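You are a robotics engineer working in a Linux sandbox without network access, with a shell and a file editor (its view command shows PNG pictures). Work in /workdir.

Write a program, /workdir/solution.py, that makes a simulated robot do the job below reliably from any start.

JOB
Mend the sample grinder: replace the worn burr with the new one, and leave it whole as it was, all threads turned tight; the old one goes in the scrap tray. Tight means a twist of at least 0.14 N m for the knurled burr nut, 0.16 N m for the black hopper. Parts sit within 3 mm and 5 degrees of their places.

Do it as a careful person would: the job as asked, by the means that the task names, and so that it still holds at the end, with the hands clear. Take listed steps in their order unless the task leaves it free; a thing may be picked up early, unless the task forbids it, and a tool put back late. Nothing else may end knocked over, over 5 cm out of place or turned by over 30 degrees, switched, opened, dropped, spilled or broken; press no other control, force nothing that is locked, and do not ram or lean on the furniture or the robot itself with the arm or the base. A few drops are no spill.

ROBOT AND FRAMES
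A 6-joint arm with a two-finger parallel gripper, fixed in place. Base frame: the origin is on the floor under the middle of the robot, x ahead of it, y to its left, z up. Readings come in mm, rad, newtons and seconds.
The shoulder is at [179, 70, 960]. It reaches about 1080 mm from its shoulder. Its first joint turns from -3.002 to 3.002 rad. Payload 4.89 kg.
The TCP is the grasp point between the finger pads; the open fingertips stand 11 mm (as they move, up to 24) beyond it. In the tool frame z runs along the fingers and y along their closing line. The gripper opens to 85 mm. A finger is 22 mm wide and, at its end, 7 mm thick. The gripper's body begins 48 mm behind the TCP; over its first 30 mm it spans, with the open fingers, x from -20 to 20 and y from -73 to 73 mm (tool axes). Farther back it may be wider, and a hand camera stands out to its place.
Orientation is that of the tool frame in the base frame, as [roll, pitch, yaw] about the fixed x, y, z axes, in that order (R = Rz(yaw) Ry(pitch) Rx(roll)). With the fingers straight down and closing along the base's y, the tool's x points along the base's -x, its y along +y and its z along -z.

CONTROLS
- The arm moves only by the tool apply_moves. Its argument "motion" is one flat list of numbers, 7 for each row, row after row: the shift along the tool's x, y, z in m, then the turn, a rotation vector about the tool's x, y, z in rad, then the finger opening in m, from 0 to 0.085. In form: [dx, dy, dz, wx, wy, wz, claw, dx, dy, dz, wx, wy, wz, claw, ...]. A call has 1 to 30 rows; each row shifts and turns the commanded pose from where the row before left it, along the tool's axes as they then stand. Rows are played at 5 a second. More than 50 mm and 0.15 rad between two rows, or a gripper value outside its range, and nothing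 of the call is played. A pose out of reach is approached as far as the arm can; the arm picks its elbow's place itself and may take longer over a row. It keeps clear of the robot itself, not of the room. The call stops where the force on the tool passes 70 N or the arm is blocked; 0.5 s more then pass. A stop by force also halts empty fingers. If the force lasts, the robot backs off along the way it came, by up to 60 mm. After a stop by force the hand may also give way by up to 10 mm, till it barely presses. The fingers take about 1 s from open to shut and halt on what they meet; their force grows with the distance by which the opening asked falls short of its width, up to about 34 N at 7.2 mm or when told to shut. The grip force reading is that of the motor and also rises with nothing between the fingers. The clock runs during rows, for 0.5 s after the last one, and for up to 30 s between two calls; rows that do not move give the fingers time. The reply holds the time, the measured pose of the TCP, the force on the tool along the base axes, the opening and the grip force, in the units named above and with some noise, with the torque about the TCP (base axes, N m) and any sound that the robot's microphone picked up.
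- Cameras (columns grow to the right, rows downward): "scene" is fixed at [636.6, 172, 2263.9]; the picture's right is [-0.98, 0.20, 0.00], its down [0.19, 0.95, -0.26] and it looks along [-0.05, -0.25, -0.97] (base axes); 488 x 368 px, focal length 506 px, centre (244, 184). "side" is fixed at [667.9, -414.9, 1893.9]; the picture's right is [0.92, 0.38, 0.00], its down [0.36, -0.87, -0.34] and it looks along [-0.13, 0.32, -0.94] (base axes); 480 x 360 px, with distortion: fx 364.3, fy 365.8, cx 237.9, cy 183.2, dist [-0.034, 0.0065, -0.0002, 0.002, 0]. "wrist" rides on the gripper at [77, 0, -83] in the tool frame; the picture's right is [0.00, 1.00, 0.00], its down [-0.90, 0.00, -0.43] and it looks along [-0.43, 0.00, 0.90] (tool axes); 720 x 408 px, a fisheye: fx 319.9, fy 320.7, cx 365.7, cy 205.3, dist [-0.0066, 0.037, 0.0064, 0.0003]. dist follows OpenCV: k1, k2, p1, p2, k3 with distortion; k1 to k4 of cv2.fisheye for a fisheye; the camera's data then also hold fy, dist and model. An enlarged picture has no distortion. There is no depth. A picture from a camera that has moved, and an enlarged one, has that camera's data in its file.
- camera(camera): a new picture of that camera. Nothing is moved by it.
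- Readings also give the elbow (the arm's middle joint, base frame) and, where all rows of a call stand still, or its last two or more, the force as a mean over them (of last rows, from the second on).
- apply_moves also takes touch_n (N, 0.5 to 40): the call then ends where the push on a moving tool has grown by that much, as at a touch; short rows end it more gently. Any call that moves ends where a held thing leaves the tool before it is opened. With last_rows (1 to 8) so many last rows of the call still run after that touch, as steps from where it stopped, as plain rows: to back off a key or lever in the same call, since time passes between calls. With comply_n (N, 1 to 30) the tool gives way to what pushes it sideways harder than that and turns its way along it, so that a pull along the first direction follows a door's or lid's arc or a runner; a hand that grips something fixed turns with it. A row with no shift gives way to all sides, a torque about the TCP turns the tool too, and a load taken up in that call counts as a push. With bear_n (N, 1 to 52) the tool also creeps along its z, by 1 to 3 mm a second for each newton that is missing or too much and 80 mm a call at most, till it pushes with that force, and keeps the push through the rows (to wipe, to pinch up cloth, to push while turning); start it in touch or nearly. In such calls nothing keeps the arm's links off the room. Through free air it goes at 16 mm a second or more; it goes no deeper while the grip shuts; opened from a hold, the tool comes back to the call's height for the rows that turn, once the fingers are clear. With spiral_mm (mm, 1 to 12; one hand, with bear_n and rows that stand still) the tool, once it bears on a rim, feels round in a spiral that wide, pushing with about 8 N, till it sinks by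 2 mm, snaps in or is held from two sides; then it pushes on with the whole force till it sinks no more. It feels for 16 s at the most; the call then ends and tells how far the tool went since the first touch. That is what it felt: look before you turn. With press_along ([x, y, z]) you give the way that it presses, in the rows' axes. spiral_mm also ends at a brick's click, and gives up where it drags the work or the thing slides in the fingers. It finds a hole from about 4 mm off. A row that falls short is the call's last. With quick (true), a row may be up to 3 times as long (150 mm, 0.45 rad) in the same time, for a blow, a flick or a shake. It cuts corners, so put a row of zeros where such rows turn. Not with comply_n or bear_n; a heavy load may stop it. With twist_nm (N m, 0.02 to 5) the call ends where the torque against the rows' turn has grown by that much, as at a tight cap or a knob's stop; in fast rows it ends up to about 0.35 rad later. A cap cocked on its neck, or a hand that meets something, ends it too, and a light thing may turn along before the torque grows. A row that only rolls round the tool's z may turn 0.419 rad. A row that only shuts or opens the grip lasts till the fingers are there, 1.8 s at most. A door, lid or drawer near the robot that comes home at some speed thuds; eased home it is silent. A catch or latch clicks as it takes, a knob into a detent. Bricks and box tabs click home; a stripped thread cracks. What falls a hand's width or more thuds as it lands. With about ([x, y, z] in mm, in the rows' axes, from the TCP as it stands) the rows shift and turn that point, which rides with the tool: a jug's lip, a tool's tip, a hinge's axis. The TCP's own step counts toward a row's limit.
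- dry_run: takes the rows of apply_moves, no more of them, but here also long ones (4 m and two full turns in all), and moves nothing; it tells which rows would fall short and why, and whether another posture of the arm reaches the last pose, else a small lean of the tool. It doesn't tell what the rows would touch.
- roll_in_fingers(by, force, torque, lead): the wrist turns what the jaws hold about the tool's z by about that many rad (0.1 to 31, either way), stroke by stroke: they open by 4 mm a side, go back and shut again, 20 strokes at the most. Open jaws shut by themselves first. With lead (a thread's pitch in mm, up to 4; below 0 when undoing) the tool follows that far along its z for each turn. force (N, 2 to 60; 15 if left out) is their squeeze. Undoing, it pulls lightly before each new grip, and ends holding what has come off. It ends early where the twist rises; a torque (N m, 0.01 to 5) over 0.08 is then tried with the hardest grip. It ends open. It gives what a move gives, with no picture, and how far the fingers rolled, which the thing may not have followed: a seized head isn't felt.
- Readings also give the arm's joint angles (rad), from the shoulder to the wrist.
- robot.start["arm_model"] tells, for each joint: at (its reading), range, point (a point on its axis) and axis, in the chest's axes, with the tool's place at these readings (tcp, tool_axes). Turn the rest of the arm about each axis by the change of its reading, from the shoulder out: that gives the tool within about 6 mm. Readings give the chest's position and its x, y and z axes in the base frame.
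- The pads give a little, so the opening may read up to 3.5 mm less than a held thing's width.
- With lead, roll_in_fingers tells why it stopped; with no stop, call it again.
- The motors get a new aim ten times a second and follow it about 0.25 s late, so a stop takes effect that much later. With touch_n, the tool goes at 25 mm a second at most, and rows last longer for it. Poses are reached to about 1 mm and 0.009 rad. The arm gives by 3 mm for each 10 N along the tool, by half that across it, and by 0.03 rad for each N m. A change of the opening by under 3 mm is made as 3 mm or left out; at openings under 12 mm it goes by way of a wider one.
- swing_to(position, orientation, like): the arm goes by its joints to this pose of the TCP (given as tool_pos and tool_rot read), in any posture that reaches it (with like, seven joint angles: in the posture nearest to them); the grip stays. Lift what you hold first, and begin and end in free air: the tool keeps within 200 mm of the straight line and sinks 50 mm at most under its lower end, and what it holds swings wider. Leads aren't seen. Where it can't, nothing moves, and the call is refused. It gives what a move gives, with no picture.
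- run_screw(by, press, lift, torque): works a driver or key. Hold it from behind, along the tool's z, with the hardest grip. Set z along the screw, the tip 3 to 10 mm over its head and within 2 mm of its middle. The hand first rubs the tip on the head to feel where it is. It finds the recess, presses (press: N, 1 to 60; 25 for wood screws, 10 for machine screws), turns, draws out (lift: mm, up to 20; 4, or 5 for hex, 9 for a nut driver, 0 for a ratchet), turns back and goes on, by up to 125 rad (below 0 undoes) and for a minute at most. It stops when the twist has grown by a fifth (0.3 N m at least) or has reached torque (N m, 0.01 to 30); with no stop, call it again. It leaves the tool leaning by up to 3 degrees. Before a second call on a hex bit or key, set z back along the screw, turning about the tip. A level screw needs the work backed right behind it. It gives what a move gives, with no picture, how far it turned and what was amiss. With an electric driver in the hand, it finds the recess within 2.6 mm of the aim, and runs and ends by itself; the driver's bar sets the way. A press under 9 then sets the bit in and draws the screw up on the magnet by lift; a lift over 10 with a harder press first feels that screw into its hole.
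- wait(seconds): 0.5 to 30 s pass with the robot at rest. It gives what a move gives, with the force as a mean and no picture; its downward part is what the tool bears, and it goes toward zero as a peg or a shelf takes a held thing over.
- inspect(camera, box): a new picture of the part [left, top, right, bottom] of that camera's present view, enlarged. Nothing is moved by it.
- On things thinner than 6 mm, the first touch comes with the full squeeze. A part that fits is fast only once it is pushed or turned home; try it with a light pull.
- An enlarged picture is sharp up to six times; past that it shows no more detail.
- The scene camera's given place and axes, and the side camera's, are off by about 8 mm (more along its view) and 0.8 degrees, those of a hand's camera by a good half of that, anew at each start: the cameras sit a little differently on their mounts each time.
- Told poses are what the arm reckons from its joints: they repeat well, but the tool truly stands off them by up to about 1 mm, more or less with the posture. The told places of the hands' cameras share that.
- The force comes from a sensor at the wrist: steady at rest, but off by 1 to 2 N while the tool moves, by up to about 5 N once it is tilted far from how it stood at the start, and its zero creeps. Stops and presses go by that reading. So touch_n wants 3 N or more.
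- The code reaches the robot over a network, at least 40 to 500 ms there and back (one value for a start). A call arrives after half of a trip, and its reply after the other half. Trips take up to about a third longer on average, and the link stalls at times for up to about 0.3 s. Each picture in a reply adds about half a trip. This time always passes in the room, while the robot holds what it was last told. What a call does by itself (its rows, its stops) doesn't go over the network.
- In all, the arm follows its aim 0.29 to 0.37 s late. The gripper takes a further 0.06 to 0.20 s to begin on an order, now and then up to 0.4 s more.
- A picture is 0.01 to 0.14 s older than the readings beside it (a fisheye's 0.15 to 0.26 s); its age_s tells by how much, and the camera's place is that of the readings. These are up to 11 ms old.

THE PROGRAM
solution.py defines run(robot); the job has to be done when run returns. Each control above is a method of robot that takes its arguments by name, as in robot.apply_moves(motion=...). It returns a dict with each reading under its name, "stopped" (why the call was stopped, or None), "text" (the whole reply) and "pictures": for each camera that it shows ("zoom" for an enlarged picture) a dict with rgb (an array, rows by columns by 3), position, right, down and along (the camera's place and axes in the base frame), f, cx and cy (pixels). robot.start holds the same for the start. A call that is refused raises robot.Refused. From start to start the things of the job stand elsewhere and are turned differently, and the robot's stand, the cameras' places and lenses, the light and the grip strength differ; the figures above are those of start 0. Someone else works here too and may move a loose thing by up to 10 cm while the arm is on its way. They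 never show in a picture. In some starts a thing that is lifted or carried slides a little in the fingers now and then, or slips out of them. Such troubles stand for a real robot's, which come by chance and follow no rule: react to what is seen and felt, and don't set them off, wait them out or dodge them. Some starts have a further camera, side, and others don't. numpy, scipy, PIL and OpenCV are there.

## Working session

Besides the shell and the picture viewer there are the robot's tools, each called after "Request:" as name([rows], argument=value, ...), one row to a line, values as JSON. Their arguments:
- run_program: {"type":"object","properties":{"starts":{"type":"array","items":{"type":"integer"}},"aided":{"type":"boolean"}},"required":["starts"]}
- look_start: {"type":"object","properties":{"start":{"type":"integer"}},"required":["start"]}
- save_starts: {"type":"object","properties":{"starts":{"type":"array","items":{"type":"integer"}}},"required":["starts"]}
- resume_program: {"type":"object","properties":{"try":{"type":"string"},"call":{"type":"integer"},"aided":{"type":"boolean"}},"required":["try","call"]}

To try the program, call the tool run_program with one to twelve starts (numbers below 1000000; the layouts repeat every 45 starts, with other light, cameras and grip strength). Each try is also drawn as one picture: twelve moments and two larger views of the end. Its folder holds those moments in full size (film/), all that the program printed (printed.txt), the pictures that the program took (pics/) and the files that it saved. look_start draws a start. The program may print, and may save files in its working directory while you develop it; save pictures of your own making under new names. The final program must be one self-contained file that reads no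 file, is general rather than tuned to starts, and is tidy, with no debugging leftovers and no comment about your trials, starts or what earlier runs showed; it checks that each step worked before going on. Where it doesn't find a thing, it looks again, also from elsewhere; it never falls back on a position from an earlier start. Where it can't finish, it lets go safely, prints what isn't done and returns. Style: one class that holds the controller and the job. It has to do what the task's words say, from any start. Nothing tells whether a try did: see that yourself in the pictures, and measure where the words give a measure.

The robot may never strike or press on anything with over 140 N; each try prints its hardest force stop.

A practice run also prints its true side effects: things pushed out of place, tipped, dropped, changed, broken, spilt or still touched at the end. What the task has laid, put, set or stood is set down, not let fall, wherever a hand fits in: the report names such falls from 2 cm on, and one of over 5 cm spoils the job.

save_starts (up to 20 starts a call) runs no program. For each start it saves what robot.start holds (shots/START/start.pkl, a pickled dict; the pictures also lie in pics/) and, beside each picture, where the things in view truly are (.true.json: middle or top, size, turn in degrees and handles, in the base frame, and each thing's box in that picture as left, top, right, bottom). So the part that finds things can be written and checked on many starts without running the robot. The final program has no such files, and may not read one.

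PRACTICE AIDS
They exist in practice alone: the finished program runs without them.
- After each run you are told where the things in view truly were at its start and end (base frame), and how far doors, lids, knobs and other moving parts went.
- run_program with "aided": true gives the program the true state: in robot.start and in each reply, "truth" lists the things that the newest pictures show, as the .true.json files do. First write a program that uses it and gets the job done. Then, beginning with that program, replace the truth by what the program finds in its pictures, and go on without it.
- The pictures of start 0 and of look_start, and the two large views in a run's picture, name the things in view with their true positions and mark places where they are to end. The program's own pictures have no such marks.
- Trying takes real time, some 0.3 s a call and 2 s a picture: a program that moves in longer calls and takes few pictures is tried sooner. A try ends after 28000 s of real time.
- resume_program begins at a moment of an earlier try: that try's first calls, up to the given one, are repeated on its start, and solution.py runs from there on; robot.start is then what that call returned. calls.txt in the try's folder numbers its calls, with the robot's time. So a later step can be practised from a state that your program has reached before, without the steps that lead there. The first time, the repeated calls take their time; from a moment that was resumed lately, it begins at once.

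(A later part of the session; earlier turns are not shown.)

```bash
            if all(np.linalg.norm(shift) < 49 and np.linalg.norm(turn) < .148 for shift, turn in rows):
                return rows, poses[-1]
            count += 1

    def glide(self, *poses, pace=40., rest=0, **options):
        """Move in straight lines through the poses."""
        rows, start = [], self.aim
        for pose in poses:
            leg, start = self.rows_between(start, self.within_reach(*pose), pace)
            rows += leg
        return self.play(rows + self.pause(rest), **options)

    def travel(self, position, rotation):
        """Move to a pose, over the top of what is in the way, and come to rest."""
        end = self.within_reach(position, rotation)
        margin = min(self.gaps(*self.aim).min(initial=12), self.gaps(*end).min(initial=12)) - 1
        routes = [[end]]
        for rise in range(0, 300, 30):
            height = max(self.aim[0][2], end[0][2]) + rise
            routes.append([self.within_reach(np.r_[p[:2], height], r) for p, r in (self.aim, end)] + [end])
        for route in routes:
            poses = [pose for leg in zip([self.aim] + route, route) for pose in self.path(*leg, 12)]
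            if all(self.gaps(*pose).min(initial=12) >= margin for pose in poses):
                break
        self.glide(*route, rest=2)

    def rise(self, height, pace=15.):
        self.glide((self.aim[0] + height * UP, self.aim[1]), pace=pace)

    def feel(self, position, rotation, force=4.):
        """Move slowly to a pose. Returns whether something was touched on the way."""
        return bool(self.glide((position, rotation), pace=2.5, touch_n=force))

    def roll(self, angle, pitch=0., pace=.4, **options):
        """Turn about the tool's axis, clockwise from above, following a thread's pitch."""
        count = int(abs(angle) / pace) + 1
        step = angle / count
        return self.play([(UP * pitch * step / (2 * np.pi), UP * step)] * count, **options)

    def set_claw(self, opening):
        self.claw = float(np.clip(opening, 0, 85))
        self.play(self.pause(2))

    def grip(self, name):
        part = PARTS[name]
        self.set_claw(part.width - 14)
        if abs(self.reading['opening'] - part.width) > 4:
            raise InterruptedError(f'the fingers did not get hold of the {name}')

    def release(self, name):
        self.held = None
        self.set_claw(PARTS[name].width + 16)

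    # ---- Pictures

    @staticmethod
    def make_view(picture, on_hand):
        rgb = picture['rgb'].astype(np.float32)
        axes = Rotation.from_matrix([picture['right'], picture['down'], picture['along']]).as_matrix()
        return dict(picture, rgb=rgb, tone=np.sqrt(rgb + 4), axes=axes, on_hand=on_hand)

    def snapshot(self, camera='wrist'):
        return self.make_view(self.robot.camera(camera=camera)['pictures'][camera], camera == 'wrist')

    def close_up(self, centre, radius):
        """An enlarged wrist picture of a level disc, or None if that is out of view."""
        position, rotation = self.tool_pose()
        lens = dict(self.lens, position=position + rotation @ self.lens['position'], axes=self.lens['axes'] @ rotation.T)
        pixels = self.project(lens, centre + self.circle(radius, 0))
        size = lens['rgb'].shape[1::-1]
        low, high = np.clip([pixels.min(0) - 4, pixels.max(0) + 4], 0, size).astype(int)
        if (high - low).min() < 20:
            return None
        box = [int(value) for value in (*low, *high)]
        return self.make_view(self.robot.inspect(camera='wrist', box=box)['pictures']['zoom'], True)

    def camera_pose(self, view, mount=None):
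        if not view['on_hand']:
            return view['position'], view['axes']
        mount = self.mount if mount is None else mount
        return view['position'] + mount[:3] @ view['axes'], Rotation.from_rotvec(mount[3:]).as_matrix() @ view['axes']

    def project(self, view, points):
        origin, axes = self.camera_pose(view)
        x, y, z = np.moveaxis((points - origin) @ axes.T, -1, 0)
        off_axis = np.hypot(x, y) + 1e-9
        k = view.get('dist', np.zeros(4))
        if view.get('model') == 'fisheye':
            angle = np.arctan2(off_axis, z)
            scale = angle * np.polyval([k[3], k[2], k[1], k[0], 1], angle ** 2) / off_axis
        else:
            z = np.maximum(z, 1.)
            scale = np.polyval([k[1], k[0], 1], np.minimum(off_axis / z, 1.5) ** 2) / z
        return np.stack([view['cx'] + view['f'] * scale * x, view['cy'] + view.get('fy', view['f']) * scale * y], -1) - .5

    def sample(self, view, points, layer='rgb'):
        """A picture's values at a 2D array of points in space, and which of them it shows."""
        pixels = self.project(view, points).astype(np.float32)
        height, width = view['rgb'].shape[:2]
        seen = ((pixels > 1) & (pixels < [width - 2, height - 2])).all(-1)
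        return cv2.remap(view[layer], pixels, None, cv2.INTER_LINEAR, borderMode=cv2.BORDER_REPLICATE), seen

    @staticmethod
    def circle(radius, height, count=8):
        angles = np.linspace(0, 2 * np.pi, count, endpoint=False)
        return np.stack([radius * np.cos(angles), radius * np.sin(angles), np.full(count, float(height))], -1)

    @classmethod
    def grid(cls, centre, half, step, normal=UP):
        ticks = np.arange(-round(half / step), round(half / step) + 1) * step
        x, y = np.meshgrid(ticks, ticks)
        return centre + np.stack([x, y, 0 * x], -1) @ Rotation.from_rotvec(cls.swing(UP, normal)).as_matrix().T

    @staticmethod
    def peaks(score, points, count, spacing, least):
        score, found = score.copy(), []
        while len(found) < count and score.max() > least:
            found.append(points[np.unravel_index(score.argmax(), score.shape)])
            score[np.linalg.norm(points - found[-1], axis=-1) < spacing] = -np.inf
        return found

    def on_bench(self, point, height=0.):
        return np.r_[point[:2], self.bench + height]

    # ---- Round faces

    def roundness(self, view, radii, points):
        """For each grid point, how well the picture's edges follow circles about it (0 to 1)."""
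        step = np.linalg.norm(points[0, 1] - points[0, 0])
        tone, seen = self.sample(view, points, 'tone')
        tone = cv2.GaussianBlur(tone, (0, 0), 1.)
        dx, dy = (cv2.Sobel(tone, -1, *order, scale=1 / 8) for order in ((1, 0), (0, 1)))
        edges = ((dx + 1j * dy) ** 2).sum(-1) * seen / ((dx ** 2 + dy ** 2).sum(-1) + .02)
        x, y, _ = np.moveaxis(self.grid(0, max(radii) + 3 * step, step), -1, 0)
        bands = [np.exp(-.5 * ((np.hypot(x, y) - radius) / (.8 * step)) ** 2) for radius in radii]
        kernel = np.mean([band / band.sum() for band in bands], 0) * np.exp(2j * np.arctan2(y, x))
        return sum(cv2.filter2D(share(edges).astype(np.float32), -1, share(kernel), borderType=cv2.BORDER_CONSTANT)
                   for share in (np.real, np.imag))

    def rim_rays(self, view, radii, centre, normal, width):
        """Rays from the camera to the strongest edges near a face's circles, with their radii."""
        spokes = Rotation.from_rotvec(self.swing(UP, normal)).apply(self.circle(1, 0, 120))
        offsets = np.linspace(-1.3, 1.3, 53) * width
        rays, wanted = [], []
        for radius in radii:
            tone, seen = self.sample(view, centre + spokes[:, None] * (radius + offsets)[:, None], 'tone')
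            tone = cv2.GaussianBlur(tone, (1, 1) if False else (0, 0), sigmaX=.14 / (offsets[1] - offsets[0]), sigmaY=.3)
            slope = np.linalg.norm(np.gradient(tone, offsets, axis=1), axis=-1)
            best = (slope * np.exp(-.5 * (offsets / width) ** 2))[:, 2:-2].argmax(1) + 2
            keep = seen.all(1) & (slope[np.arange(len(best)), best] > .5)
            rays.append((centre + spokes * (radius + offsets[best])[:, None])[keep])
            wanted.append(np.full(keep.sum(), radius))
        return np.vstack(rays) - self.camera_pose(view)[0], np.concatenate(wanted)

    def fit_face(self, view, radii, centre, normal, free_tilt):
        """Fit a face to the edges. Returns its centre, its normal and the share of its rims that was seen."""
        origin = self.camera_pose(view)[0]
        state = np.r_[centre, normal[:2] / normal[2]]
        tolerance = .4 + .008 * max(radii)

        def misfit(values):
            full = np.r_[values, state[len(values):], 1]
            hits = origin + rays * ((full[:3] - origin) @ full[3:] / (rays @ full[3:]))[:, None]
            return np.linalg.norm(hits - full[:3], axis=1) - wanted

        for width, free in zip((1.4, 1.2, 1., .9), (3, 5, 5, 5) if free_tilt else (3, 3, 3)):
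            rays, wanted = self.rim_rays(view, radii, centre, normal, width)
            if len(rays) < 60:
                return centre, normal, 0.
            fit = least_squares(misfit, state[:free], loss='cauchy', f_scale=tolerance, x_scale=[1, 1, 1, .02, .02][:free])
            state[:free] = fit.x
            centre, normal = state[:3].copy(), self.unit(np.r_[state[3:], 1])
        return centre, normal, np.sum(np.abs(fit.fun) < tolerance) / (120 * len(radii))

    def colour_fits(self, view, name, centre, normal):
        """Whether a face is brass, red, rust or steel, as the part should be, judged against the wood."""
        if self.wood is None or name in ('hopper', 'neck'):
            return True
        ring = Rotation.from_rotvec(self.swing(UP, normal)).apply(self.circle(np.mean(PARTS[name].radii), 0, 24))
        red, yellow, _ = (self.hue(self.sample(view, centre + ring[None])[0][0]) - self.wood).T
        return {'nut': np.percentile(yellow - red, 80) > .25,
                'ring': np.percentile(red - yellow, 70) > .3,
                'worn burr': np.median(red) > .12 and np.median(yellow - red) < .25,
                'new burr': np.median(red + yellow) < -.1}[name]

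    def measure(self, name, foot, search=8., lifts=(0,), normals=(UP,), free_tilt=False):
        """Measure a part near a guess in an enlarged picture. Returns None if it is not there."""
        part = PARTS[name]
        radius = max(part.radii)
        guess = foot + part.height * normals[0]
        view = self.close_up(guess, radius + search + 2)
        if view is None:
            return None
        origin = self.camera_pose(view)[0]
        options = []
        for normal in normals:
            for lift in lifts:
                middle = guess + (origin - guess) * lift / (origin - guess)[2]
                points = self.grid(middle, radius + search + 2, .4 + .004 * radius, normal)
                score = self.roundness(view, part.radii, points) * (np.linalg.norm(points - middle, axis=-1) <= search)
                options.append((score.max(), points[np.unravel_index(score.argmax(), score.shape)], normal))
        roundness, centre, normal = max(options, key=lambda option: option[0])
        centre, normal, quality = self.fit_face(view, part.radii, centre, normal, free_tilt)
        self.note(name, roundness, quality, view, centre, normal)
        if roundness < .35 or quality < .6 or not self.colour_fits(view, name, centre, normal):
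            return None
        return Record(foot=centre - part.height * normal, normal=normal, centre=centre, view=view, origin=origin)

    def note(self, *a):
        pass

    def levelled(self, name, sight, height):
        """A measured part's foot, given how high over the bench that is."""
        ray = sight.centre - sight.origin
        top = self.bench + height + PARTS[name].height
        return self.on_bench(sight.origin + ray * (top - sight.origin[2]) / ray[2], height)

    def spot_faces(self, view, name, foot, search):
        """Likely feet of a part, at the given foot's height, in a plain picture."""
        part = PARTS[name]
        top = foot + part.height * UP
        points = self.grid(top, search + max(part.radii), .8)
        score = self.roundness(view, part.radii, points)
        return [point - part.height * UP for point in self.peaks(score, points, 3, 15, .3)]

    def vantage(self, target, twist, in_tool):
        """A pose clear of obstacles from which the target lies at a given place in the tool's frame, or farther."""
        for extra in range(0, 200, 20):
            offset = np.array(in_tool, float) + extra * UP
            rotation = self.orient(self.heading(target) + twist)
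            pose = self.within_reach(target - rotation @ offset, rotation, offset)
            if self.gaps(*pose).min(initial=99) > 12:
                break
        return pose

    # ---- The bench

    @staticmethod
    def hue(rgb):
        """Redness, yellowness and brightness on a logarithmic scale."""
        red, green, blue = np.moveaxis(np.log(rgb + 6), -1, 0)
        return np.stack([red - green, green - blue, red], -1)

    def wood_colour(self, view):
        points = self.grid(self.axis, 300, 4)
        rgb, seen = self.sample(view, points)
        hue = self.hue(rgb)[seen & (np.linalg.norm(points - self.axis, axis=-1) > 90)]
        hue = hue[hue[:, 2] > np.percentile(hue[:, 2], 90) - .9]
        warmth = hue[:, 0] + hue[:, 1]
        return np.median(hue[np.abs(warmth - np.percentile(warmth, 85)) < .12], 0)

    def woodiness(self, views, points):
        """How much each point looks like bare bench in at least one of the views (0 to 1)."""
        best = 0
        for view in views:
            rgb, seen = self.sample(view, points)
            red, yellow, bright = np.moveaxis(self.hue(rgb) - self.wood, -1, 0)
            unlike = np.sqrt(((red + yellow) / .27) ** 2 + ((red - yellow) / .25) ** 2 + (np.minimum(bright + .7, 0) / .45) ** 2)
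            best = np.maximum(best, np.clip(1.5 - unlike, 0, 1) * seen)
        return best.astype(np.float32)

    def match_boxes(self, points, boxes, angles, bias=0.):
        """The best pose of a pattern of boxes, each given as a map and its left, right, near and far edge."""
        step = points[0, 1, 0] - points[0, 0, 0]
        offsets = self.grid(0, 1.3 * max(np.abs(edges).max() for _, edges in boxes), step)
        best = Record(score=-np.inf)
        for angle in angles:
            axes = Rotation.from_rotvec(angle * UP).as_matrix()
            x, y, _ = np.moveaxis(offsets @ axes, -1, 0)
            score = bias
            for layer, (left, right, near, far) in boxes:
                inside = ((x >= left) & (x <= right) & (y >= near) & (y <= far)).astype(np.float32)
                score = score + cv2.filter2D(layer, -1, inside / inside.sum(), borderType=cv2.BORDER_CONSTANT)
            if score.max() > best.score:
                best = Record(score=score.max(), centre=points[np.unravel_index(score.argmax(), score.shape)], axes=axes)
        return best

    def spot_tray(self, views, centre, search):
        points = self.grid(self.on_bench(centre, 12), search + 80, 4)
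        wood = self.woodiness(views, points)
        boxes = [(-wood, (-50, 50, -38, 38))] + [(wood / 4, edges) for edges in (
            (-55, 55, 50, 62), (-55, 55, -62, -50), (62, 74, -42, 42), (-74, -62, -42, 42))]
        near_grinder = np.linalg.norm((points - self.axis)[..., :2], axis=-1) < 95
        tray = self.match_boxes(points, boxes, np.arange(0, np.pi, .13), -1. * near_grinder)
        return tray if tray.score > .55 else None

    def spot_card(self, views):
        """The front edge of the instruction card, which stands on the bench like a tent."""
        points = self.grid(self.axis, 520, 8)
        wood = self.woodiness(views, points)
        bright = np.max([self.hue(rgb)[..., 2] * seen for rgb, seen in (self.sample(view, points) for view in views)], 0)
        paper = ((1 - wood) * np.clip(2.5 * (bright - self.wood[2]) + 1, 0, 1)).astype(np.float32)
        boxes = [(paper, (-205, 205, 30, 130)), (paper / 2, (-205, 205, 0, 24)), (wood / 2, (-205, 205, -24, 0))]
        card = self.match_boxes(points, boxes, np.arange(0, 2 * np.pi, .06))
        return card if card.score > 1 else None

    def spot_loose(self, views, name):
        """Likely feet of a part anywhere on the bench: spots unlike wood with wood around them."""
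        part = PARTS[name]
        points = self.grid(self.on_bench(self.axis, part.height), 480, 2)
        wood = self.woodiness(views, points)
        distance = np.linalg.norm(self.grid(0, part.outer + 30, 2), axis=-1)
        face = (distance <= part.radii[0]) & (distance >= part.radii[1] - 3)
        around = (distance > part.outer + 8) & (distance < part.outer + 28)
        score = cv2.filter2D(wood, -1, around / around.sum() - face / face.sum())
        for other, foot in self.places.items():
            if other != name:
                score[np.linalg.norm((points - foot)[..., :2], axis=-1) < PARTS[other].outer + 5] = 0
        return [self.on_bench(point) for point in self.peaks(score, points, 4, 60, .2)]

    def survey(self, stations):
        """Plain pictures of the bench from high up; a station is an offset from the grinder and a twist."""
        views = []
        for x, y, twist in stations:
            self.travel(*self.vantage(self.axis + [x, y, 0], twist, (20, 0, 340)))
            views.append(self.snapshot())
        return views

    def chart_bench(self, views):
        """Map how far each point of the bench is from anything that is not bare wood."""
        points = self.grid(self.axis, 480, 4)
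        bare = cv2.medianBlur(self.woodiness(views, points), 3) > .55
        room = 4 * cv2.distanceTransform(np.pad(bare, 1).astype(np.uint8), cv2.DIST_L2, 5)[1:-1, 1:-1]
        self.chart = Record(points=points[::3, ::3].reshape(-1, 3), room=room[::3, ::3].ravel())

    def wide_survey(self):
        return self.survey([(-150, 120, -1.5), (-150, -40, 1.), (180, -40, 1.), (180, 120, -1.5)])

    def find_tray(self):
        """Look at the tray where it was, and over the whole bench if it is not there."""
        for attempt, twist in enumerate((0., 1.3, -1.3, 0.)):
            if self.tray is None or attempt >= 2:
                self.tray = self.spot_tray(self.wide_survey(), self.axis, 420) or self.tray
            if self.tray is not None:
                self.travel(*self.vantage(self.tray.centre, twist, (45, 0, 220)))
                tray = self.spot_tray([self.snapshot()], self.tray.centre, 130)
                if tray is not None:
                    self.tray = tray
                    return
        raise RuntimeError('the scrap tray was not found')

    def look_for(self, name, near, twist):
        """Look from above for a part that stands on the bench near a place."""
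        self.travel(*self.vantage(self.on_bench(near, PARTS[name].height), twist, (20, 0, 160)))
        for guess in self.spot_faces(self.snapshot(), name, self.on_bench(near), 130):
            sight = self.measure(name, guess)
            if sight is not None and abs(sight.foot[2] - self.bench) < 10:
                self.places[name] = self.levelled(name, sight, 0)
                return True
        return False

    def find_loose(self, name):
        """Find a part on the bench: where it was, from other sides, then anywhere."""
        if name in self.places:
            near = self.places[name]
            if any(self.look_for(name, near, twist) for twist in (0., 1.6, -1.6)):
                return
        for place in self.spot_loose(self.wide_survey(), name):
            if any(self.look_for(name, place, twist) for twist in (0., 1.6)):
                return
        raise RuntimeError(f'the {name} was not found standing on the bench')

    def free_spots(self, name):
        """Places to put a part aside, the best first."""
        outer = PARTS[name].outer
        points, room = self.chart.points, self.chart.room - outer
        for x, y, radius, height in self.obstacles(name):
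            room = np.minimum(room, np.hypot(points[:, 0] - x, points[:, 1] - y) - radius - outer - .15 * height)
        reach = np.linalg.norm((points - self.base)[:, :2], axis=1)
        score = np.minimum(room, 55) - .08 * np.linalg.norm(points - self.axis, axis=1) - .3 * np.maximum(reach - 720, 0)
        score[(room < 5) | (reach > 820)] = -np.inf
        spots = self.peaks(score, points, 12, 30, -np.inf)
        merit = [score[np.linalg.norm(points - spot, axis=1).argmin()] - np.sqrt(self.best_grasp(name, spot, (0,))[0])
                 for spot in spots]
        return [spots[index] for index in np.argsort(merit)[::-1]]

    # ---- The grinder

    def spot_grinders(self, view):
        """Likely places of the grinder: a dark hopper on a light body over a dark plate."""
        origin, axes = self.camera_pose(view)
        points = self.grid(origin + axes[2] * (self.bench - origin[2]) / axes[2, 2], 500, 6)
        level = cv2.GaussianBlur(np.log(view['rgb'].mean(-1) + 2), (0, 0), .7)
        low, high = np.percentile(level, [3, 97])
        view = dict(view, level=np.clip((level - low) / (high - low), 0, 1).astype(np.float32))
        toward = self.unit((origin - points) * [1, 1, 0])

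        def light(offsets):
            return np.array([self.sample(view, points + offset, 'level')[0] for offset in offsets])

        hopper = light(np.vstack([self.circle(22, height) for height in (150, 185, 218)])).mean(0)
        body = light([47 * (np.cos(angle) * toward + np.sin(angle) * np.cross(UP, toward)) + height * UP
                      for angle in np.linspace(-1.4, 1.4, 7) for height in (105, 125)]).mean(0)
        rim = light(self.circle(88, 8, 24))
        plate = np.mean([np.roll(rim, shift, 0) for shift in (-2, -1, 1, 2)], 0).min(0)
        score = (1.5 * body - hopper - .5 * plate) * self.sample(view, points + 130 * UP)[1]
        score[np.linalg.norm(points - self.base, axis=-1) > 950] = 0
        return self.peaks(score, points, 2, 70, .5)

    def find_grinder(self):
        """Find the grinder with the fixed cameras and confirm it by the nut inside the hopper."""
        nut = PARTS['nut']
        cameras = [camera for camera in ('scene', 'side') if camera in self.robot.start['pictures']]
        self.rise(max(self.bench + 340 - self.aim[0][2], 0), 40)
        for twist in (0., 1.5, -1.5):
            for camera in cameras + ['wrist']:
                for place in self.spot_grinders(self.snapshot(camera)):
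                    self.travel(*self.vantage(self.on_bench(place, nut.seat), twist, (65, 0, 175)))
                    for guess in self.spot_faces(self.snapshot(), 'nut', self.on_bench(place, nut.seat), 70):
                        sight = self.measure('nut', guess, lifts=range(-45, 46, 15))
                        if sight is not None and abs(sight.foot[2] - guess[2]) < 60:
                            self.bench = sight.foot[2] - nut.seat
                            self.axis = self.on_bench(sight.foot)
                            return
        raise RuntimeError('the grinder was not found')

    def calibrate(self, sights, nut_top, certainty):
        """Solve for the wrist camera's true mount and the nut's place from several sights of the nut."""
        def misfit(state):
            errors = [state[:6] / [5, 5, 12, .01, .01, .01], [(state[8] - nut_top) / certainty, (state[9] - 1) / .01]]
            for view, seen in sights:
                origin, axes = self.camera_pose(view, state[:6])
                expected = axes @ (state[6:9] - origin)
                distance = np.linalg.norm(expected)
                errors += [(expected - self.unit(seen) * distance) / .15, [distance - state[9] * np.linalg.norm(seen)]]
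            return np.concatenate(errors)

        start = np.r_[self.mount, self.axis[:2], nut_top, 1]
        state = least_squares(misfit, start, loss='soft_l1', f_scale=2, x_scale=[1, 1, 1, .005, .005, .005, 1, 1, 1, .01]).x
        self.mount = state[:6]
        self.bench = state[8] - PARTS['nut'].seat - PARTS['nut'].height
        self.axis = self.on_bench(state[6:9])
        return np.median(np.abs(misfit(state)[8:]))

    def study_grinder(self):
        """Circle over the grinder to calibrate the camera, and touch the hopper for the heights.

        Returns the plain pictures of the bench that were taken on the way.
        """
        nut, hopper = PARTS['nut'], PARTS['hopper']
        sights, views = [], []
        for twist, in_tool in ((2.35, (40, 0, 185)), (.8, (60, 45, 185)), (-.8, (45, 0, 185)), (-2.35, (60, -45, 185)),
                               (-2.35, (35, 0, 95)), (-.8, (80, 0, 90)), (.8, (35, 0, 90))):
            foot = self.on_bench(self.axis, nut.seat)
            self.travel(*self.vantage(foot + nut.height * UP, twist, in_tool))
            if len(views) < 4:
                views.append(self.snapshot())
            sight = self.measure('nut', foot, 14, (-12, 0, 12))
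            if sight is not None:
                sights.append((sight.view, self.camera_pose(sight.view)[1] @ (sight.centre - sight.origin)))
                self.calibrate(sights, foot[2] + nut.height, 15)
        if len(sights) < 5:
            raise InterruptedError('the nut was not seen from enough sides')
        rim = hopper.seat + hopper.height
        self.claw = 50.
        rotation = self.orient(self.heading(self.axis))
        self.travel(self.on_bench(self.axis, rim + 48), rotation)
        if not self.feel(self.on_bench(self.axis, rim - 10), rotation, 3.5):
            raise InterruptedError("the hopper's rim was not felt")
        position, rotation = self.tool_pose()
        rim_height = position[2] - 20.7 * np.linalg.norm(rotation[2, 2]) - 11 * np.hypot(*rotation[:2, 2])
        self.rise(15)
        if self.calibrate(sights, rim_height - rim + nut.seat + nut.height, .2) > 2:
            raise InterruptedError('the sights of the nut do not agree')
        return views

    def look_at_grinder(self, twist=None):
        """Measure the grinder's axis afresh."""
        name = 'nut' if 'nut' in self.stack else 'neck'
        part = PARTS[name]
        below = PARTS[self.held].grip if self.held else 24
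        distance = self.stack_height() - part.seat + below + 14
        first = self.twist() if twist is None else twist
        for twist, extra in ((first, 0), (first, 90), (first - np.copysign(1.6, first), 90)):
            foot = self.on_bench(self.axis, part.seat)
            self.travel(*self.vantage(foot, twist, (66, 0, distance + extra)))
            for guess in self.spot_faces(self.snapshot(), name, foot, 130) if extra else [foot]:
                sight = self.measure(name, guess)
                if sight is not None and abs(sight.foot[2] - foot[2]) < 12:
                    self.axis = self.on_bench(self.levelled(name, sight, part.seat))
                    return
        raise InterruptedError('the grinder was not seen')

    def look_on_grinder(self, name):
        """A part's sight if it is on the grinder's axis, else None."""
        part = PARTS[name]
        foot = self.on_bench(self.axis, part.seat)
        top = max(self.stack_height(), part.seat + part.height + 12)
        first = self.twist()
        for twist in (first, first - np.copysign(1.4, first)):
            self.travel(*self.vantage(foot, twist, (30, 0, top - part.seat + 36)))
            sight = self.measure(name, foot, 10, (0, 6, 12, 24, 36), free_tilt=True)
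            if sight is not None and -6 < sight.foot[2] - foot[2] < 60:
                return sight
        return None

    def sits_well(self, name, sight):
        error = sight.foot - self.on_bench(self.axis, PARTS[name].seat)
        return np.linalg.norm(error[:2]) < 2.5 and abs(error[2]) < 2.5 and sight.normal[2] > np.cos(.07)

    # ---- Handling

    def grasp_pose(self, name, foot, twist, lean=0.):
        rotation = self.orient(self.heading(foot) + twist) @ Rotation.from_rotvec([0, lean, 0]).as_matrix()
        tips = foot + (PARTS[name].grip - 22 + 12 * abs(np.sin(lean))) * UP
        return tips - (22 - 8 * abs(np.sin(lean))) * rotation[:, 2], rotation

    def best_grasp(self, name, foot, leans=(0, .08, -.08, .16, -.16, .3, -.3), ignore=None):
        """The cost and the pose of the grasp that keeps best clear of the things around."""
        held, self.held = self.held, None
        options = []
        for twist in np.linspace(-2.8, 2.8, 15):
            for lean in leans:
                pose = self.grasp_pose(name, foot, twist, lean)
                short = np.linalg.norm(self.within_reach(*pose)[1] - pose[1])
                cost = self.crowding(*pose, PARTS[name].width + 16, ignore or name)
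                options.append((cost + 10 * twist ** 2 + 3000 * abs(lean) + 40000 * short, pose))
        self.held = held
        return min(options, key=lambda option: option[0])

    def take_hold(self, name, foot):
        """Note that a part whose foot was at the given place now goes with the tool."""
        position, rotation = self.tool_pose()
        self.held, self.hold = name, Record(foot=(foot - position) @ rotation, normal=UP @ rotation)
        self.places.pop(name, None)
        if name in self.stack:
            self.stack.remove(name)

    def look_in_hand(self):
        """Measure how the part really sits between the fingers."""
        position, rotation = self.tool_pose()
        foot, normal = position + rotation @ self.hold.foot, rotation @ self.hold.normal
        tilted = [Rotation.from_rotvec(angle * rotation[:, 1]).apply(normal) for angle in (0, .13, -.13, .26, -.26, .4, -.4)]
        sight = (self.measure(self.held, foot, 5, (0,), tilted[:1], True)
                 or self.measure(self.held, foot, 16, (0, -6, -12, -18, 6), tilted, True))
        if sight is not None:
            self.hold = Record(foot=(sight.foot - position) @ rotation, normal=sight.normal @ rotation)
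        return sight is not None

    def carry_pose(self, foot, twist):
        """The tool's pose that has the held part upright with its foot at the given place."""
        rotation = self.orient(self.heading(foot) + twist)
        rotation = Rotation.from_rotvec(self.swing(rotation @ self.hold.normal, UP)).as_matrix() @ rotation
        return foot - rotation @ self.hold.foot, rotation

    def held_foot(self):
        position, rotation = self.tool_pose()
        return position + rotation @ self.hold.foot

    def pick(self, name):
        """Pick up a part from the bench."""
        part = PARTS[name]
        self.claw = 85.
        self.find_loose(name)
        foot = self.places[name]
        position, rotation = self.best_grasp(name, foot)[1]
        self.claw = min(part.width + 20, 85)
        self.travel(position + (part.height - part.grip + 38) * UP, rotation)
        sight = self.measure(name, foot, 12)
        if sight is None:
            raise InterruptedError(f'the {name} is no longer where it was')
        self.places[name] = self.levelled(name, sight, 0)
        position = position + self.places[name] - foot
        self.glide((np.r_[position[:2], self.aim[0][2]], rotation))
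        if self.feel(position, rotation, 5.):
            raise InterruptedError(f'the fingers met something on their way to the {name}')
        self.grip(name)
        self.take_hold(name, self.places[name])
        self.rise(30)

    def set_down(self, foot, twist):
        """Lower the held part onto a level place and let go. Returns False if it lands on something else."""
        name = self.held
        self.travel(*self.carry_pose(foot + 32 * UP, twist))
        self.look_in_hand()
        touched = self.feel(*self.carry_pose(foot - 8 * UP, twist))
        landed = self.held_foot()
        if not touched or landed[2] > foot[2] + 7:
            self.rise(35)
            return False
        self.release(name)
        self.places[name] = np.r_[landed[:2], foot[2]]
        self.rise(PARTS[name].height - PARTS[name].grip + 40, 25)
        return True

    def put_aside(self):
        """Stand the held part on a spot that is seen to be bare."""
        name = self.held
        part = PARTS[name]
        for least in (.85, .5):
            for spot in self.free_spots(name)[:4]:
                twist = self.yaw_and_lean(*self.best_grasp(name, spot, (0,))[1])[0] - self.heading(spot)
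                self.travel(*self.vantage(spot, twist, (70, 0, part.grip + 100)))
                bare = self.woodiness([self.snapshot()], self.grid(spot, part.outer + 10, 2))
                self.note('bare', np.percentile(cv2.blur(bare, (9, 9)), 2))
                if np.percentile(cv2.blur(bare, (9, 9)), 2) > least and self.set_down(spot, twist):
                    return
        raise RuntimeError(f'there is no free place for the {name}')

    def put_in_tray(self):
        name = self.held
        self.find_tray()
        foot = self.on_bench(self.tray.centre, TRAY_FLOOR)
        twists = np.linspace(-2.4, 2.4, 17)
        poses = [self.within_reach(*self.carry_pose(foot, twist)) for twist in twists]
        costs = [self.crowding(*pose, 50, 'tray') + 10 * twist ** 2 + 60 * abs(pose[1][:, 1] @ self.tray.axes[:, 1])
                 for twist, pose in zip(twists, poses)]
        if not self.set_down(foot, twists[np.argmin(costs)]):
            raise InterruptedError('the worn burr did not reach the floor of the tray')

    def lies_in_tray(self, name):
        self.claw = 85.
        self.find_tray()
        foot = self.on_bench(self.tray.centre, TRAY_FLOOR)
        sight = self.measure(name, foot, 45)
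        if sight is None:
            return False
        self.places[name] = self.levelled(name, sight, TRAY_FLOOR)
        return bool((np.abs((self.places[name] - foot) @ self.tray.axes)[:2] < [45, 33]).all())

    # ---- Threads and fits

    def reach_for(self, name, height, twist):
        """Bring the open fingers around a part on the grinder and grip it."""
        part = PARTS[name]
        position, rotation = self.grasp_pose(name, self.on_bench(self.axis, height), twist)
        self.claw = part.width + 18
        self.travel(self.on_bench(position, max(self.stack_height(), height + part.height) + 36), rotation)
        if self.feel(position, rotation, 5.) and self.aim[0][2] > position[2] + 3:
            raise InterruptedError(f'the fingers met something on their way to the {name}')
        self.grip(name)

    def regrip(self, name, twist):
        """Let go of a part on its thread, wind the wrist back and grip it again, centred on the axis."""
        height = self.tool_pose()[0][2]
        self.release(name)
        self.roll(self.twist() - twist)
        self.glide((np.r_[self.axis[:2], height], self.orient(self.heading(self.axis) + twist)))
        self.grip(name)

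    def unscrew(self, name, height):
        """Turn a gripped part until a light pull lifts it."""
        part = PARTS[name]
        lead = 2 * STROKE * part.pitch / (2 * np.pi)
        strokes = int((part.seat + part.thread - height) / lead) + 1
        for stroke in range(1, max(strokes, 1) + 7):
            if self.roll(-2 * STROKE, part.pitch, twist_nm=.4) and stroke > strokes + 2:
                break
            if stroke >= strokes and not self.feel(self.aim[0] + 7 * UP, self.aim[1], 5.):
                return
            self.regrip(name, -STROKE)
        raise InterruptedError(f'the {name} does not come off')

    def tighten(self, name):
        """Turn a seated part in small steps to its torque. Returns the greatest torque reached."""
        part = PARTS[name]
        self.regrip(name, 1.)
        zero = np.mean([self.robot.wait(seconds=.5)['ft_torque'][2] for _ in range(2)])
        torque = greatest = 0.
        for _ in range(30):
            self.roll(np.clip(.5 * (part.torque - greatest) / .65, .025, .07))
            torque = self.reading['ft_torque'][2] - zero
            greatest = max(greatest, torque)
            self.note('torque', torque)
            if torque >= part.torque:
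                break
        return greatest

    def screw_on(self, name, height):
        """Run a gripped part, whose foot is at the given height, down its thread and tighten it."""
        part = PARTS[name]
        seated = self.tool_pose()[0][2] - height + part.seat
        for _ in range(int(part.thread / part.pitch * np.pi / STROKE) + 5):
            left = self.tool_pose()[0][2] - seated
            if self.roll(self.twist() + STROKE, part.pitch, .35 if left > part.pitch + 1 else .15, twist_nm=.08):
                if self.tool_pose()[0][2] - seated > 2:
                    self.regrip(name, 1.)
                    if self.roll(1., part.pitch, .08, twist_nm=.1):
                        raise InterruptedError(f'the {name} binds before it is home')
                elif self.tighten(name) > part.tight + .02:
                    return
            self.regrip(name, STROKE)
        raise InterruptedError(f'the {name} does not come tight')

    def insert(self, name, twist):
        """Lower the held part over the shaft, to its seat or to the start of its thread."""
        part = PARTS[name]
        home = self.on_bench(self.axis, part.seat + part.thread)
        self.travel(*self.carry_pose(self.on_bench(home, self.stack_height() + 5), twist))
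        position, rotation = self.carry_pose(home - 4 * UP, twist)
        searches = 0
        for _ in range(6):
            before = self.held_foot()[2]
            self.feel(position, rotation)
            if self.held_foot()[2] < home[2] + 1.8:
                return
            if before - self.held_foot()[2] < .7:
                searches += 1
                if searches > 2:
                    break
                self.play(self.pause(4), bear_n=8, spiral_mm=2 * searches + 1)
                self.aim = self.tool_pose()[0], self.aim[1]
            position = np.r_[self.tool_pose()[0][:2], position[2]]
        raise InterruptedError(f'the {name} does not go on')

    # ---- The job

    def prepare(self):
        """Find the grinder, the tray, the new burr and room to put parts aside."""
        self.find_grinder()
        views = self.study_grinder()
        self.claw = 85.
        views += self.survey([(170, 60, 0.), (-130, 90, 0.)])
        self.wood = np.median([self.wood_colour(view) for view in views], 0)
        self.card = self.spot_card(views)
        self.tray = self.spot_tray(views, self.axis, 420)
        self.chart_bench(views)
        for place in self.spot_loose(views, 'new burr')[:1]:
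            self.places['new burr'] = place
        self.find_loose('new burr')
        if self.tray is None:
            self.find_tray()

    def lift_off(self, name):
        """Take a part off the grinder. Returns False if it is not on it."""
        part = PARTS[name]
        twist = -STROKE if part.thread else 0.
        self.look_at_grinder(twist)
        sight = self.look_on_grinder(name)
        if sight is None:
            return False
        height = part.seat if self.sits_well(name, sight) else sight.foot[2] - self.bench
        self.reach_for(name, height, twist)
        if part.thread:
            self.unscrew(name, height)
        self.take_hold(name, self.tool_pose()[0] - part.grip * UP)
        self.rise(max(self.bench + self.stack_height() + 10 - self.held_foot()[2], 5), 8)
        return True

    def remove(self, name):
        if self.held != name and not self.lift_off(name):
            if name not in self.places:
                raise InterruptedError(f'the {name} was not seen on the grinder')
            if name == 'worn burr' and self.lies_in_tray(name):
                return
            self.pick(name)
        if name != 'worn burr':
            self.put_aside()
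            return
        self.put_in_tray()
        if not self.lies_in_tray(name):
            raise InterruptedError('the worn burr was not seen in the tray')

    def held_squarely(self):
        """Whether the held part sits so that it can be fitted, and turned if it has a thread."""
        part = PARTS[self.held]
        x, y, z = self.hold.foot
        tilt = np.arccos(-self.hold.normal[2])
        if part.thread:
            return np.hypot(x, y) < 1.6 and tilt < .035 and -2 < z - part.grip < 5
        return np.hypot(x, y) < 9 and tilt < .35 and -4 < z - part.grip < 8

    def fit(self, name):
        part = PARTS[name]
        twist = STROKE if part.thread else 0.
        if self.held != name:
            self.pick(name)
        self.look_at_grinder(twist)
        if not (self.look_in_hand() and self.held_squarely()):
            self.put_aside()
            raise InterruptedError(f'the {name} sat badly in the fingers')
        self.insert(name, twist)
        height = self.held_foot()[2] - self.bench
        self.held = None
        self.stack.append(name)
        if part.thread:
            self.screw_on(name, height)
        self.release(name)
        self.rise(45, 20)
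        sight = self.look_on_grinder(name)
        if sight is None or not self.sits_well(name, sight):
            raise InterruptedError(f'the {name} does not sit well')

    def clear_hand(self):
        """After a mishap, open empty fingers and lift the tool clear."""
        if not self.held:
            self.set_claw(min(self.reading['opening'] + 20, 85))
        below = PARTS[self.held].grip if self.held else 24
        self.rise(max(self.bench + self.stack_height() + below + 15 - self.aim[0][2], 5))

    def attempt(self, step, *arguments):
        for _ in range(ATTEMPTS):
            try:
                return step(*arguments)
            except InterruptedError as trouble:
                print(f'Trying again: {trouble}.')
                self.clear_hand()
        raise RuntimeError('a step failed again and again')

    def run(self):
        steps = [('find the things', self.prepare)]
        steps += [(f'take off the {name}', self.remove, name) for name in ('hopper', 'ring', 'nut', 'worn burr')]
        steps += [(f'fit the {name}', self.fit, name) for name in ('new burr', 'nut', 'ring', 'hopper')]
        try:
            while steps:
                self.attempt(*steps[0][1:])
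                steps.pop(0)
            print('The grinder is mended.')
        except (RuntimeError, InterruptedError, self.robot.Refused) as trouble:
            print(f'Giving up: {trouble}. Not done: {", ".join(step[0] for step in steps)}.')
        self.clear_hand()


def run(robot):
    GrinderMender(robot).run()
E
sed -i 's/(1, 1) if False else (0, 0)/(0, 0)/' dev/main.py
cat > dev/wrap.py <<'E'


# ---------------- dev logging
import time, pickle
NAMES={'hopper':'black hopper','ring':'red cutting ring','nut':'knurled burr nut','worn burr':'worn burr','new burr':'new burr'}
f1=lambda v,n=1:'('+' '.join(f'{x:.{n}f}' for x in np.ravel(v))+')'
class Spy:
    def __init__(s,r): s.r=r; s.start=r.start; s.Refused=r.Refused; s.truth={}; s.n=0; s.t=0; s.log=open('log.txt','w'); s.keep(r.start)
    def keep(s,rep):
        s.t=rep.get('t',s.t)
        for t in rep.get('truth') or []:
            old=s.truth.get(t['name']); s.truth[t['name']]=t
        return rep
    def say(s,*a): print(f'{s.n:4d} {s.t:6.1f}',*a,file=s.log,flush=True)
    def __getattr__(s,k):
        def call(**kw):
            s.n+=1; rep=s.keep(getattr(s.r,k)(**kw))
            extra=[x for x in rep['text'].split('\n') if x.split(':')[0] not in ('t','tool_pos','tool_rot','contact_force','ft_torque','opening','grip_force','joint angles','elbow','chest position','chest axes','mean force',"joints allow a turn about the tool's z of")] if k=='apply_moves' else []
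            if extra: s.say('   ~',{a:b for a,b in kw.items() if a!='motion'},' | '.join(extra).split('; the commanded')[0][:200].replace('the force on the tool changed by as much as was asked','touch'),'p',f1(rep['tool_pos']),'F',f1(rep['contact_force']),'op',rep['opening'])
            return rep
        return call
class Dbg(GrinderMender):
    def tr(s,name):
        t=s.robot.truth.get(NAMES.get(name,'red cutting ring' if 0 else ''))
        return t
    def note(s,name,*a):
        if len(a)<3: return s.robot.say('   .',name,f1(a,3))
        r,q,view,c,n=a; t=s.tr(name); e=''
        if t: e='err'+f1(c-PARTS[name].height/2*n-t['centre'])+f' truetilt {t["tilt"]}'
        elif s.axis is not None: e='vs axis'+f1(c-s.on_bench(s.axis,PARTS[name].seat+PARTS[name].height))
        col=''
        if s.wood is not None:
            h=s.hue(s.sample(view,c+s.circle(np.mean(PARTS[name].radii),0,24)[None])[0][0])-s.wood; col=f1(np.median(h,0)[:2],2)+str(s.colour_fits(view,name,c,n))
        s.robot.say(f'   m {name} r={r:.2f} q={q:.2f} c={f1(c)} n={f1(np.degrees(n[:2]))}',e,col)
def traced(k,after=None):
    def f(s,*a,**kw):
        s.robot.say('>',k,*[x if isinstance(x,str) else f1(x) for x in a if isinstance(x,(str,float,int,np.ndarray))])
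        try: r=getattr(GrinderMender,k)(s,*a,**kw)
        except Exception as e:
            s.robot.say('!',k,repr(e)); raise
        if after: s.robot.say('<',k,after(s,r))
        return r
    setattr(Dbg,k,f)
for k in 'remove fit pick put_aside put_in_tray set_down unscrew tighten screw_on find_loose wide_survey clear_hand'.split(): traced(k)
traced('study_grinder',lambda s,r:f'mount {f1(s.mount[:3])} {f1(np.degrees(s.mount[3:]),2)} axis {f1(s.axis)}')
traced('prepare',lambda s,r:f'card {s.card and (f1(s.card.centre),f1(s.card.axes[:2,1],2),round(float(s.card.score),2))} true {s.robot.truth.get("grinder leaflet",{}).get("centre")} tray {f1(s.tray.centre)} {s.tray.score:.2f} true {s.robot.truth.get("scrap",{}).get("top")}')
traced('find_tray',lambda s,r:f'tray {f1(s.tray.centre)} {s.tray.score:.2f} true {s.robot.truth.get("scrap",{}).get("top")}')
traced('look_at_grinder',lambda s,r:f'axis {f1(s.axis)}')
traced('look_in_hand',lambda s,r:f'{r} foot {f1(s.hold.foot)} n {f1(np.degrees(s.hold.normal[:2]))}')
traced('insert',lambda s,r:f'foot-axis {f1(s.held_foot()-s.axis)} F {f1(s.reading["contact_force"])} aimerr {f1(s.tool_pose()[0]-s.aim[0])}')
def _roll(s,a,*b,**kw):
    r=GrinderMender.roll(s,a,*b,**kw)
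    if kw: s.robot.say(f'   roll {a:.1f} p-axis {f1(s.tool_pose()[0]-s.axis)} F {f1(s.reading["contact_force"])} Tz {s.reading["ft_torque"][2]} op {s.reading["opening"]} gf {s.reading["grip_force"]}')
    return r
Dbg.roll=_roll
def run(robot):
    spy=Spy(robot); d=Dbg(spy); d.run(); print('cpu',round(time.process_time()))
E
cat > mk.sh <<'E'
#!/bin/bash
cd /workdir; cat dev/main.py dev/wrap.py $1 > solution.py; python3 -c "import ast;ast.parse(open('solution.py').read())"
E
chmod +x mk.sh; ./mk.sh
cat > dev/t5.py <<'E'
import sys,pickle,time; sys.path.insert(0,'dev')
from main import *
from t2 import calib
np.set_printoptions(precision=2,suppress=True,linewidth=170)
for s in (1,3,6,8,12,14,17,19):
    d=pickle.load(open(f'runs/010_start{s}/data.pkl','rb')); v,N=calib(d); T=d['truth']
    g=GrinderMender(Record(start=pickle.load(open(f'shots/{s}/start.pkl','rb')))); g.mount=v.mount; g.axis=g.on_bench(N)
    t0=time.time()
    views=[g.make_view(c,True) for c in d['high']]
    g.wood=np.median([g.wood_colour(w) for w in views],0)
    g.card=g.spot_card(views); g.tray=g.spot_tray(views,g.axis,420); g.chart_bench(views); t1=time.time()
    B=g.spot_loose(views,'new burr'); g.places['new burr']=B[0]
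    print(s,'card',g.card.score,g.card.centre+96*g.card.axes[:,1],g.card.axes[:2,1],T.get('grinder leaflet',{}).get('centre'),'tray',round(g.tray.score,2),g.tray.centre-T['scrap']['top'],'burr',[round(np.linalg.norm((b-T['new burr']['centre'])[:2])) for b in B])
    t2=g.spot_tray([g.make_view(d['tray_high'],True)],g.tray.centre,130); print('   tray close',t2 and (t2.score,t2.centre-T['scrap']['top']), 'faces',[(b-T['new burr']['centre'])[:2] for b in g.spot_faces(g.make_view(d['burr_high'],True),'new burr',B[0],130)])
    for n in ('hopper','ring','nut'):
        g.stack.remove(n); sp=g.free_spots(n); g.places[n]=sp[0]; print('   ',n,sp[0][:2],round(g.best_grasp(n,sp[0],(0,))[0]),end='')
    c,p=g.best_grasp('new burr',B[0]); print('  burr',round(c),g.yaw_and_lean(*p)[0]-g.heading(B[0]),g.yaw_and_lean(*p)[1],'t',round(t1-t0,1),round(time.time()-t1,1))
print(g.upper_arm,g.forearm,g.side_offset,g.wrist_offset,g.hand_length)
E
python3 dev/t5.py
```

```text
1 card 1.4778912 [ 717.18 -602.46  910.  ] [ 0.04 -1.  ] [650.0, -603.0, 1043.0] tray 0.84 [12.49 -1.53  8.  ] burr [258, 2, 171, 248]
   tray close (np.float64(0.8341878959909081), array([ 0.49, -5.53,  8.  ])) faces [array([  53.49, -248.33]), array([ -30.51, -344.33]), array([ 152.69, -241.93])]
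    hopper [ 489.49 -270.53] 0    ring [ 465.49 -426.53] 0    nut [ 597.49 -198.53] 0  burr 5603 1.6 [ 0.2  -0.22  0.  ] t 0.9 0.4
3 card 1.546799 [ 715.96 -434.4   910.  ] [ 0.04 -1.  ] [604.0, -437.0, 1043.0] tray 0.76 [ 9.27 -2.47  8.  ] burr [138, 97, 205, 358]
   tray close (np.float64(0.8614582275040448), array([ 1.27, -6.47,  8.  ])) faces [array([-0.93, -1.67]), array([-14.53, 146.33]), array([ 1.47, 55.93])]
    hopper [424.27 -98.47] 0    ring [ 772.27 -254.47] 0    nut [604.27 -74.47] 6  burr 3326 -0.8000000000000003 [-0.3  -0.04  0.  ] t 0.9 0.3
6 card 1.5277724 [ 956.74 -596.76  910.  ] [-0.68 -0.74] [700.0, -507.0, 1043.0] tray 0.94 [-0.42  1.03  8.  ] burr [1, 192, 271, 117]
   tray close (np.float64(0.9683964848518372), array([-0.42, -2.97,  8.  ])) faces [array([-0.42, -0.97]), array([  77.18, -112.17])]
    hopper [ 525.58 -109.97] 0    ring [ 501.58 -373.97] 14    nut [ 489.58 -217.97] 13  burr 2 -0.40000000000000036 [ 0. -0.  0.] t 0.9 0.3
8 card 1.5764247 [ 733.41 -622.4   910.  ] [-0.02 -1.  ] [670.0, -618.0, 1043.0] tray 0.91 [-1.51 -0.42  8.  ] burr [268, 149, 232, 341]
   tray close (np.float64(0.889802816323936), array([-1.51, -4.42,  8.  ])) faces [array([ 213.69, -226.62]), array([ 212.09, -138.62]), array([ 100.09, -372.22])]
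    hopper [ 747.49 -442.42] 2    ring [ 495.49 -178.42] 0    nut [ 447.49 -466.42] 14  burr 4818 2.7999999999999985 [ 0.28  0.11 -0.  ] t 0.9 0.3
12 card 1.484051 [ 796.14 -564.57  910.  ] [-0.02 -1.  ] [690.0, -565.0, 1043.0] tray 0.83 [7.21 3.4  8.  ] burr [61, 0, 137, 299]
   tray close (np.float64(0.8731564730405807), array([-0.79, -0.6 ,  8.  ])) faces [array([0.21, 0.8 ]), array([21.81, 75.2 ]), array([73.81,  0.8 ])]
    hopper [ 586.21 -172.6 ] 0    ring [ 490.21 -196.6 ] 38    nut [ 778.21 -376.6 ] 2  burr 2309 2.220446049250313e-16 [-0.21 -0.21  0.  ] t 0.9 0.3
14 card 1.5395787 [ 698.68 -490.81  910.  ] [ 0.1 -1. ] [604.0, -500.0, 1043.0] tray 0.74 [ 1.25 -3.27  8.  ] burr [2, 276, 342, 194]
   tray close (np.float64(0.8706022296100855), array([-2.75, -3.27,  8.  ])) faces [array([-0.15,  0.53])]
    hopper [ 681.25 -287.27] 0    ring [ 753.25 -179.27] 0    nut [417.25 -95.27] 0  burr 19 0.7999999999999998 [ 0.  0. -0.] t 0.9 0.3
17 card 1.5359402 [ 800.39 -549.06  910.  ] [ 0.04 -1.  ] [704.0, -552.0, 1043.0] tray 0.98 [ 0.71 -1.13  8.  ] burr [271, 278, 153, 172]
   tray close (np.float64(0.9683841727674007), array([ 0.71, -5.13,  8.  ])) faces [array([ -78.29, -155.53]), array([-182.29, -307.53]), array([  -1.49, -347.53])]
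    hopper [ 532.71 -161.13] 0    ring [ 628.71 -125.13] 37    nut [ 484.71 -425.13] 14  burr 8246 -2.8 [ 0.13  0.27 -0.  ] t 0.9 0.3
19 card 1.5239837 [ 829.26 -662.55  910.  ] [-0.02 -1.  ] [755.0, -657.0, 1043.0] tray 0.96 [ 6.34 -4.57  8.  ] burr [282, 2, 131, 226]
   tray close (np.float64(0.9793669087812304), array([ 6.34, -4.57,  8.  ])) faces [array([-145.66,  123.03]), array([-242.46,  199.03]), array([-144.06,  207.03])]
    hopper [ 559.34 -230.57] 0    ring [ 511.34 -530.57] 0    nut [ 811.34 -230.57] 0  burr 3604 -0.8000000000000003 [-0.3  -0.03  0.  ] t 0.9 0.3
425.00405993007564 391.98842109735045 133.99975999999998 100.03613 242.05533999999997
```

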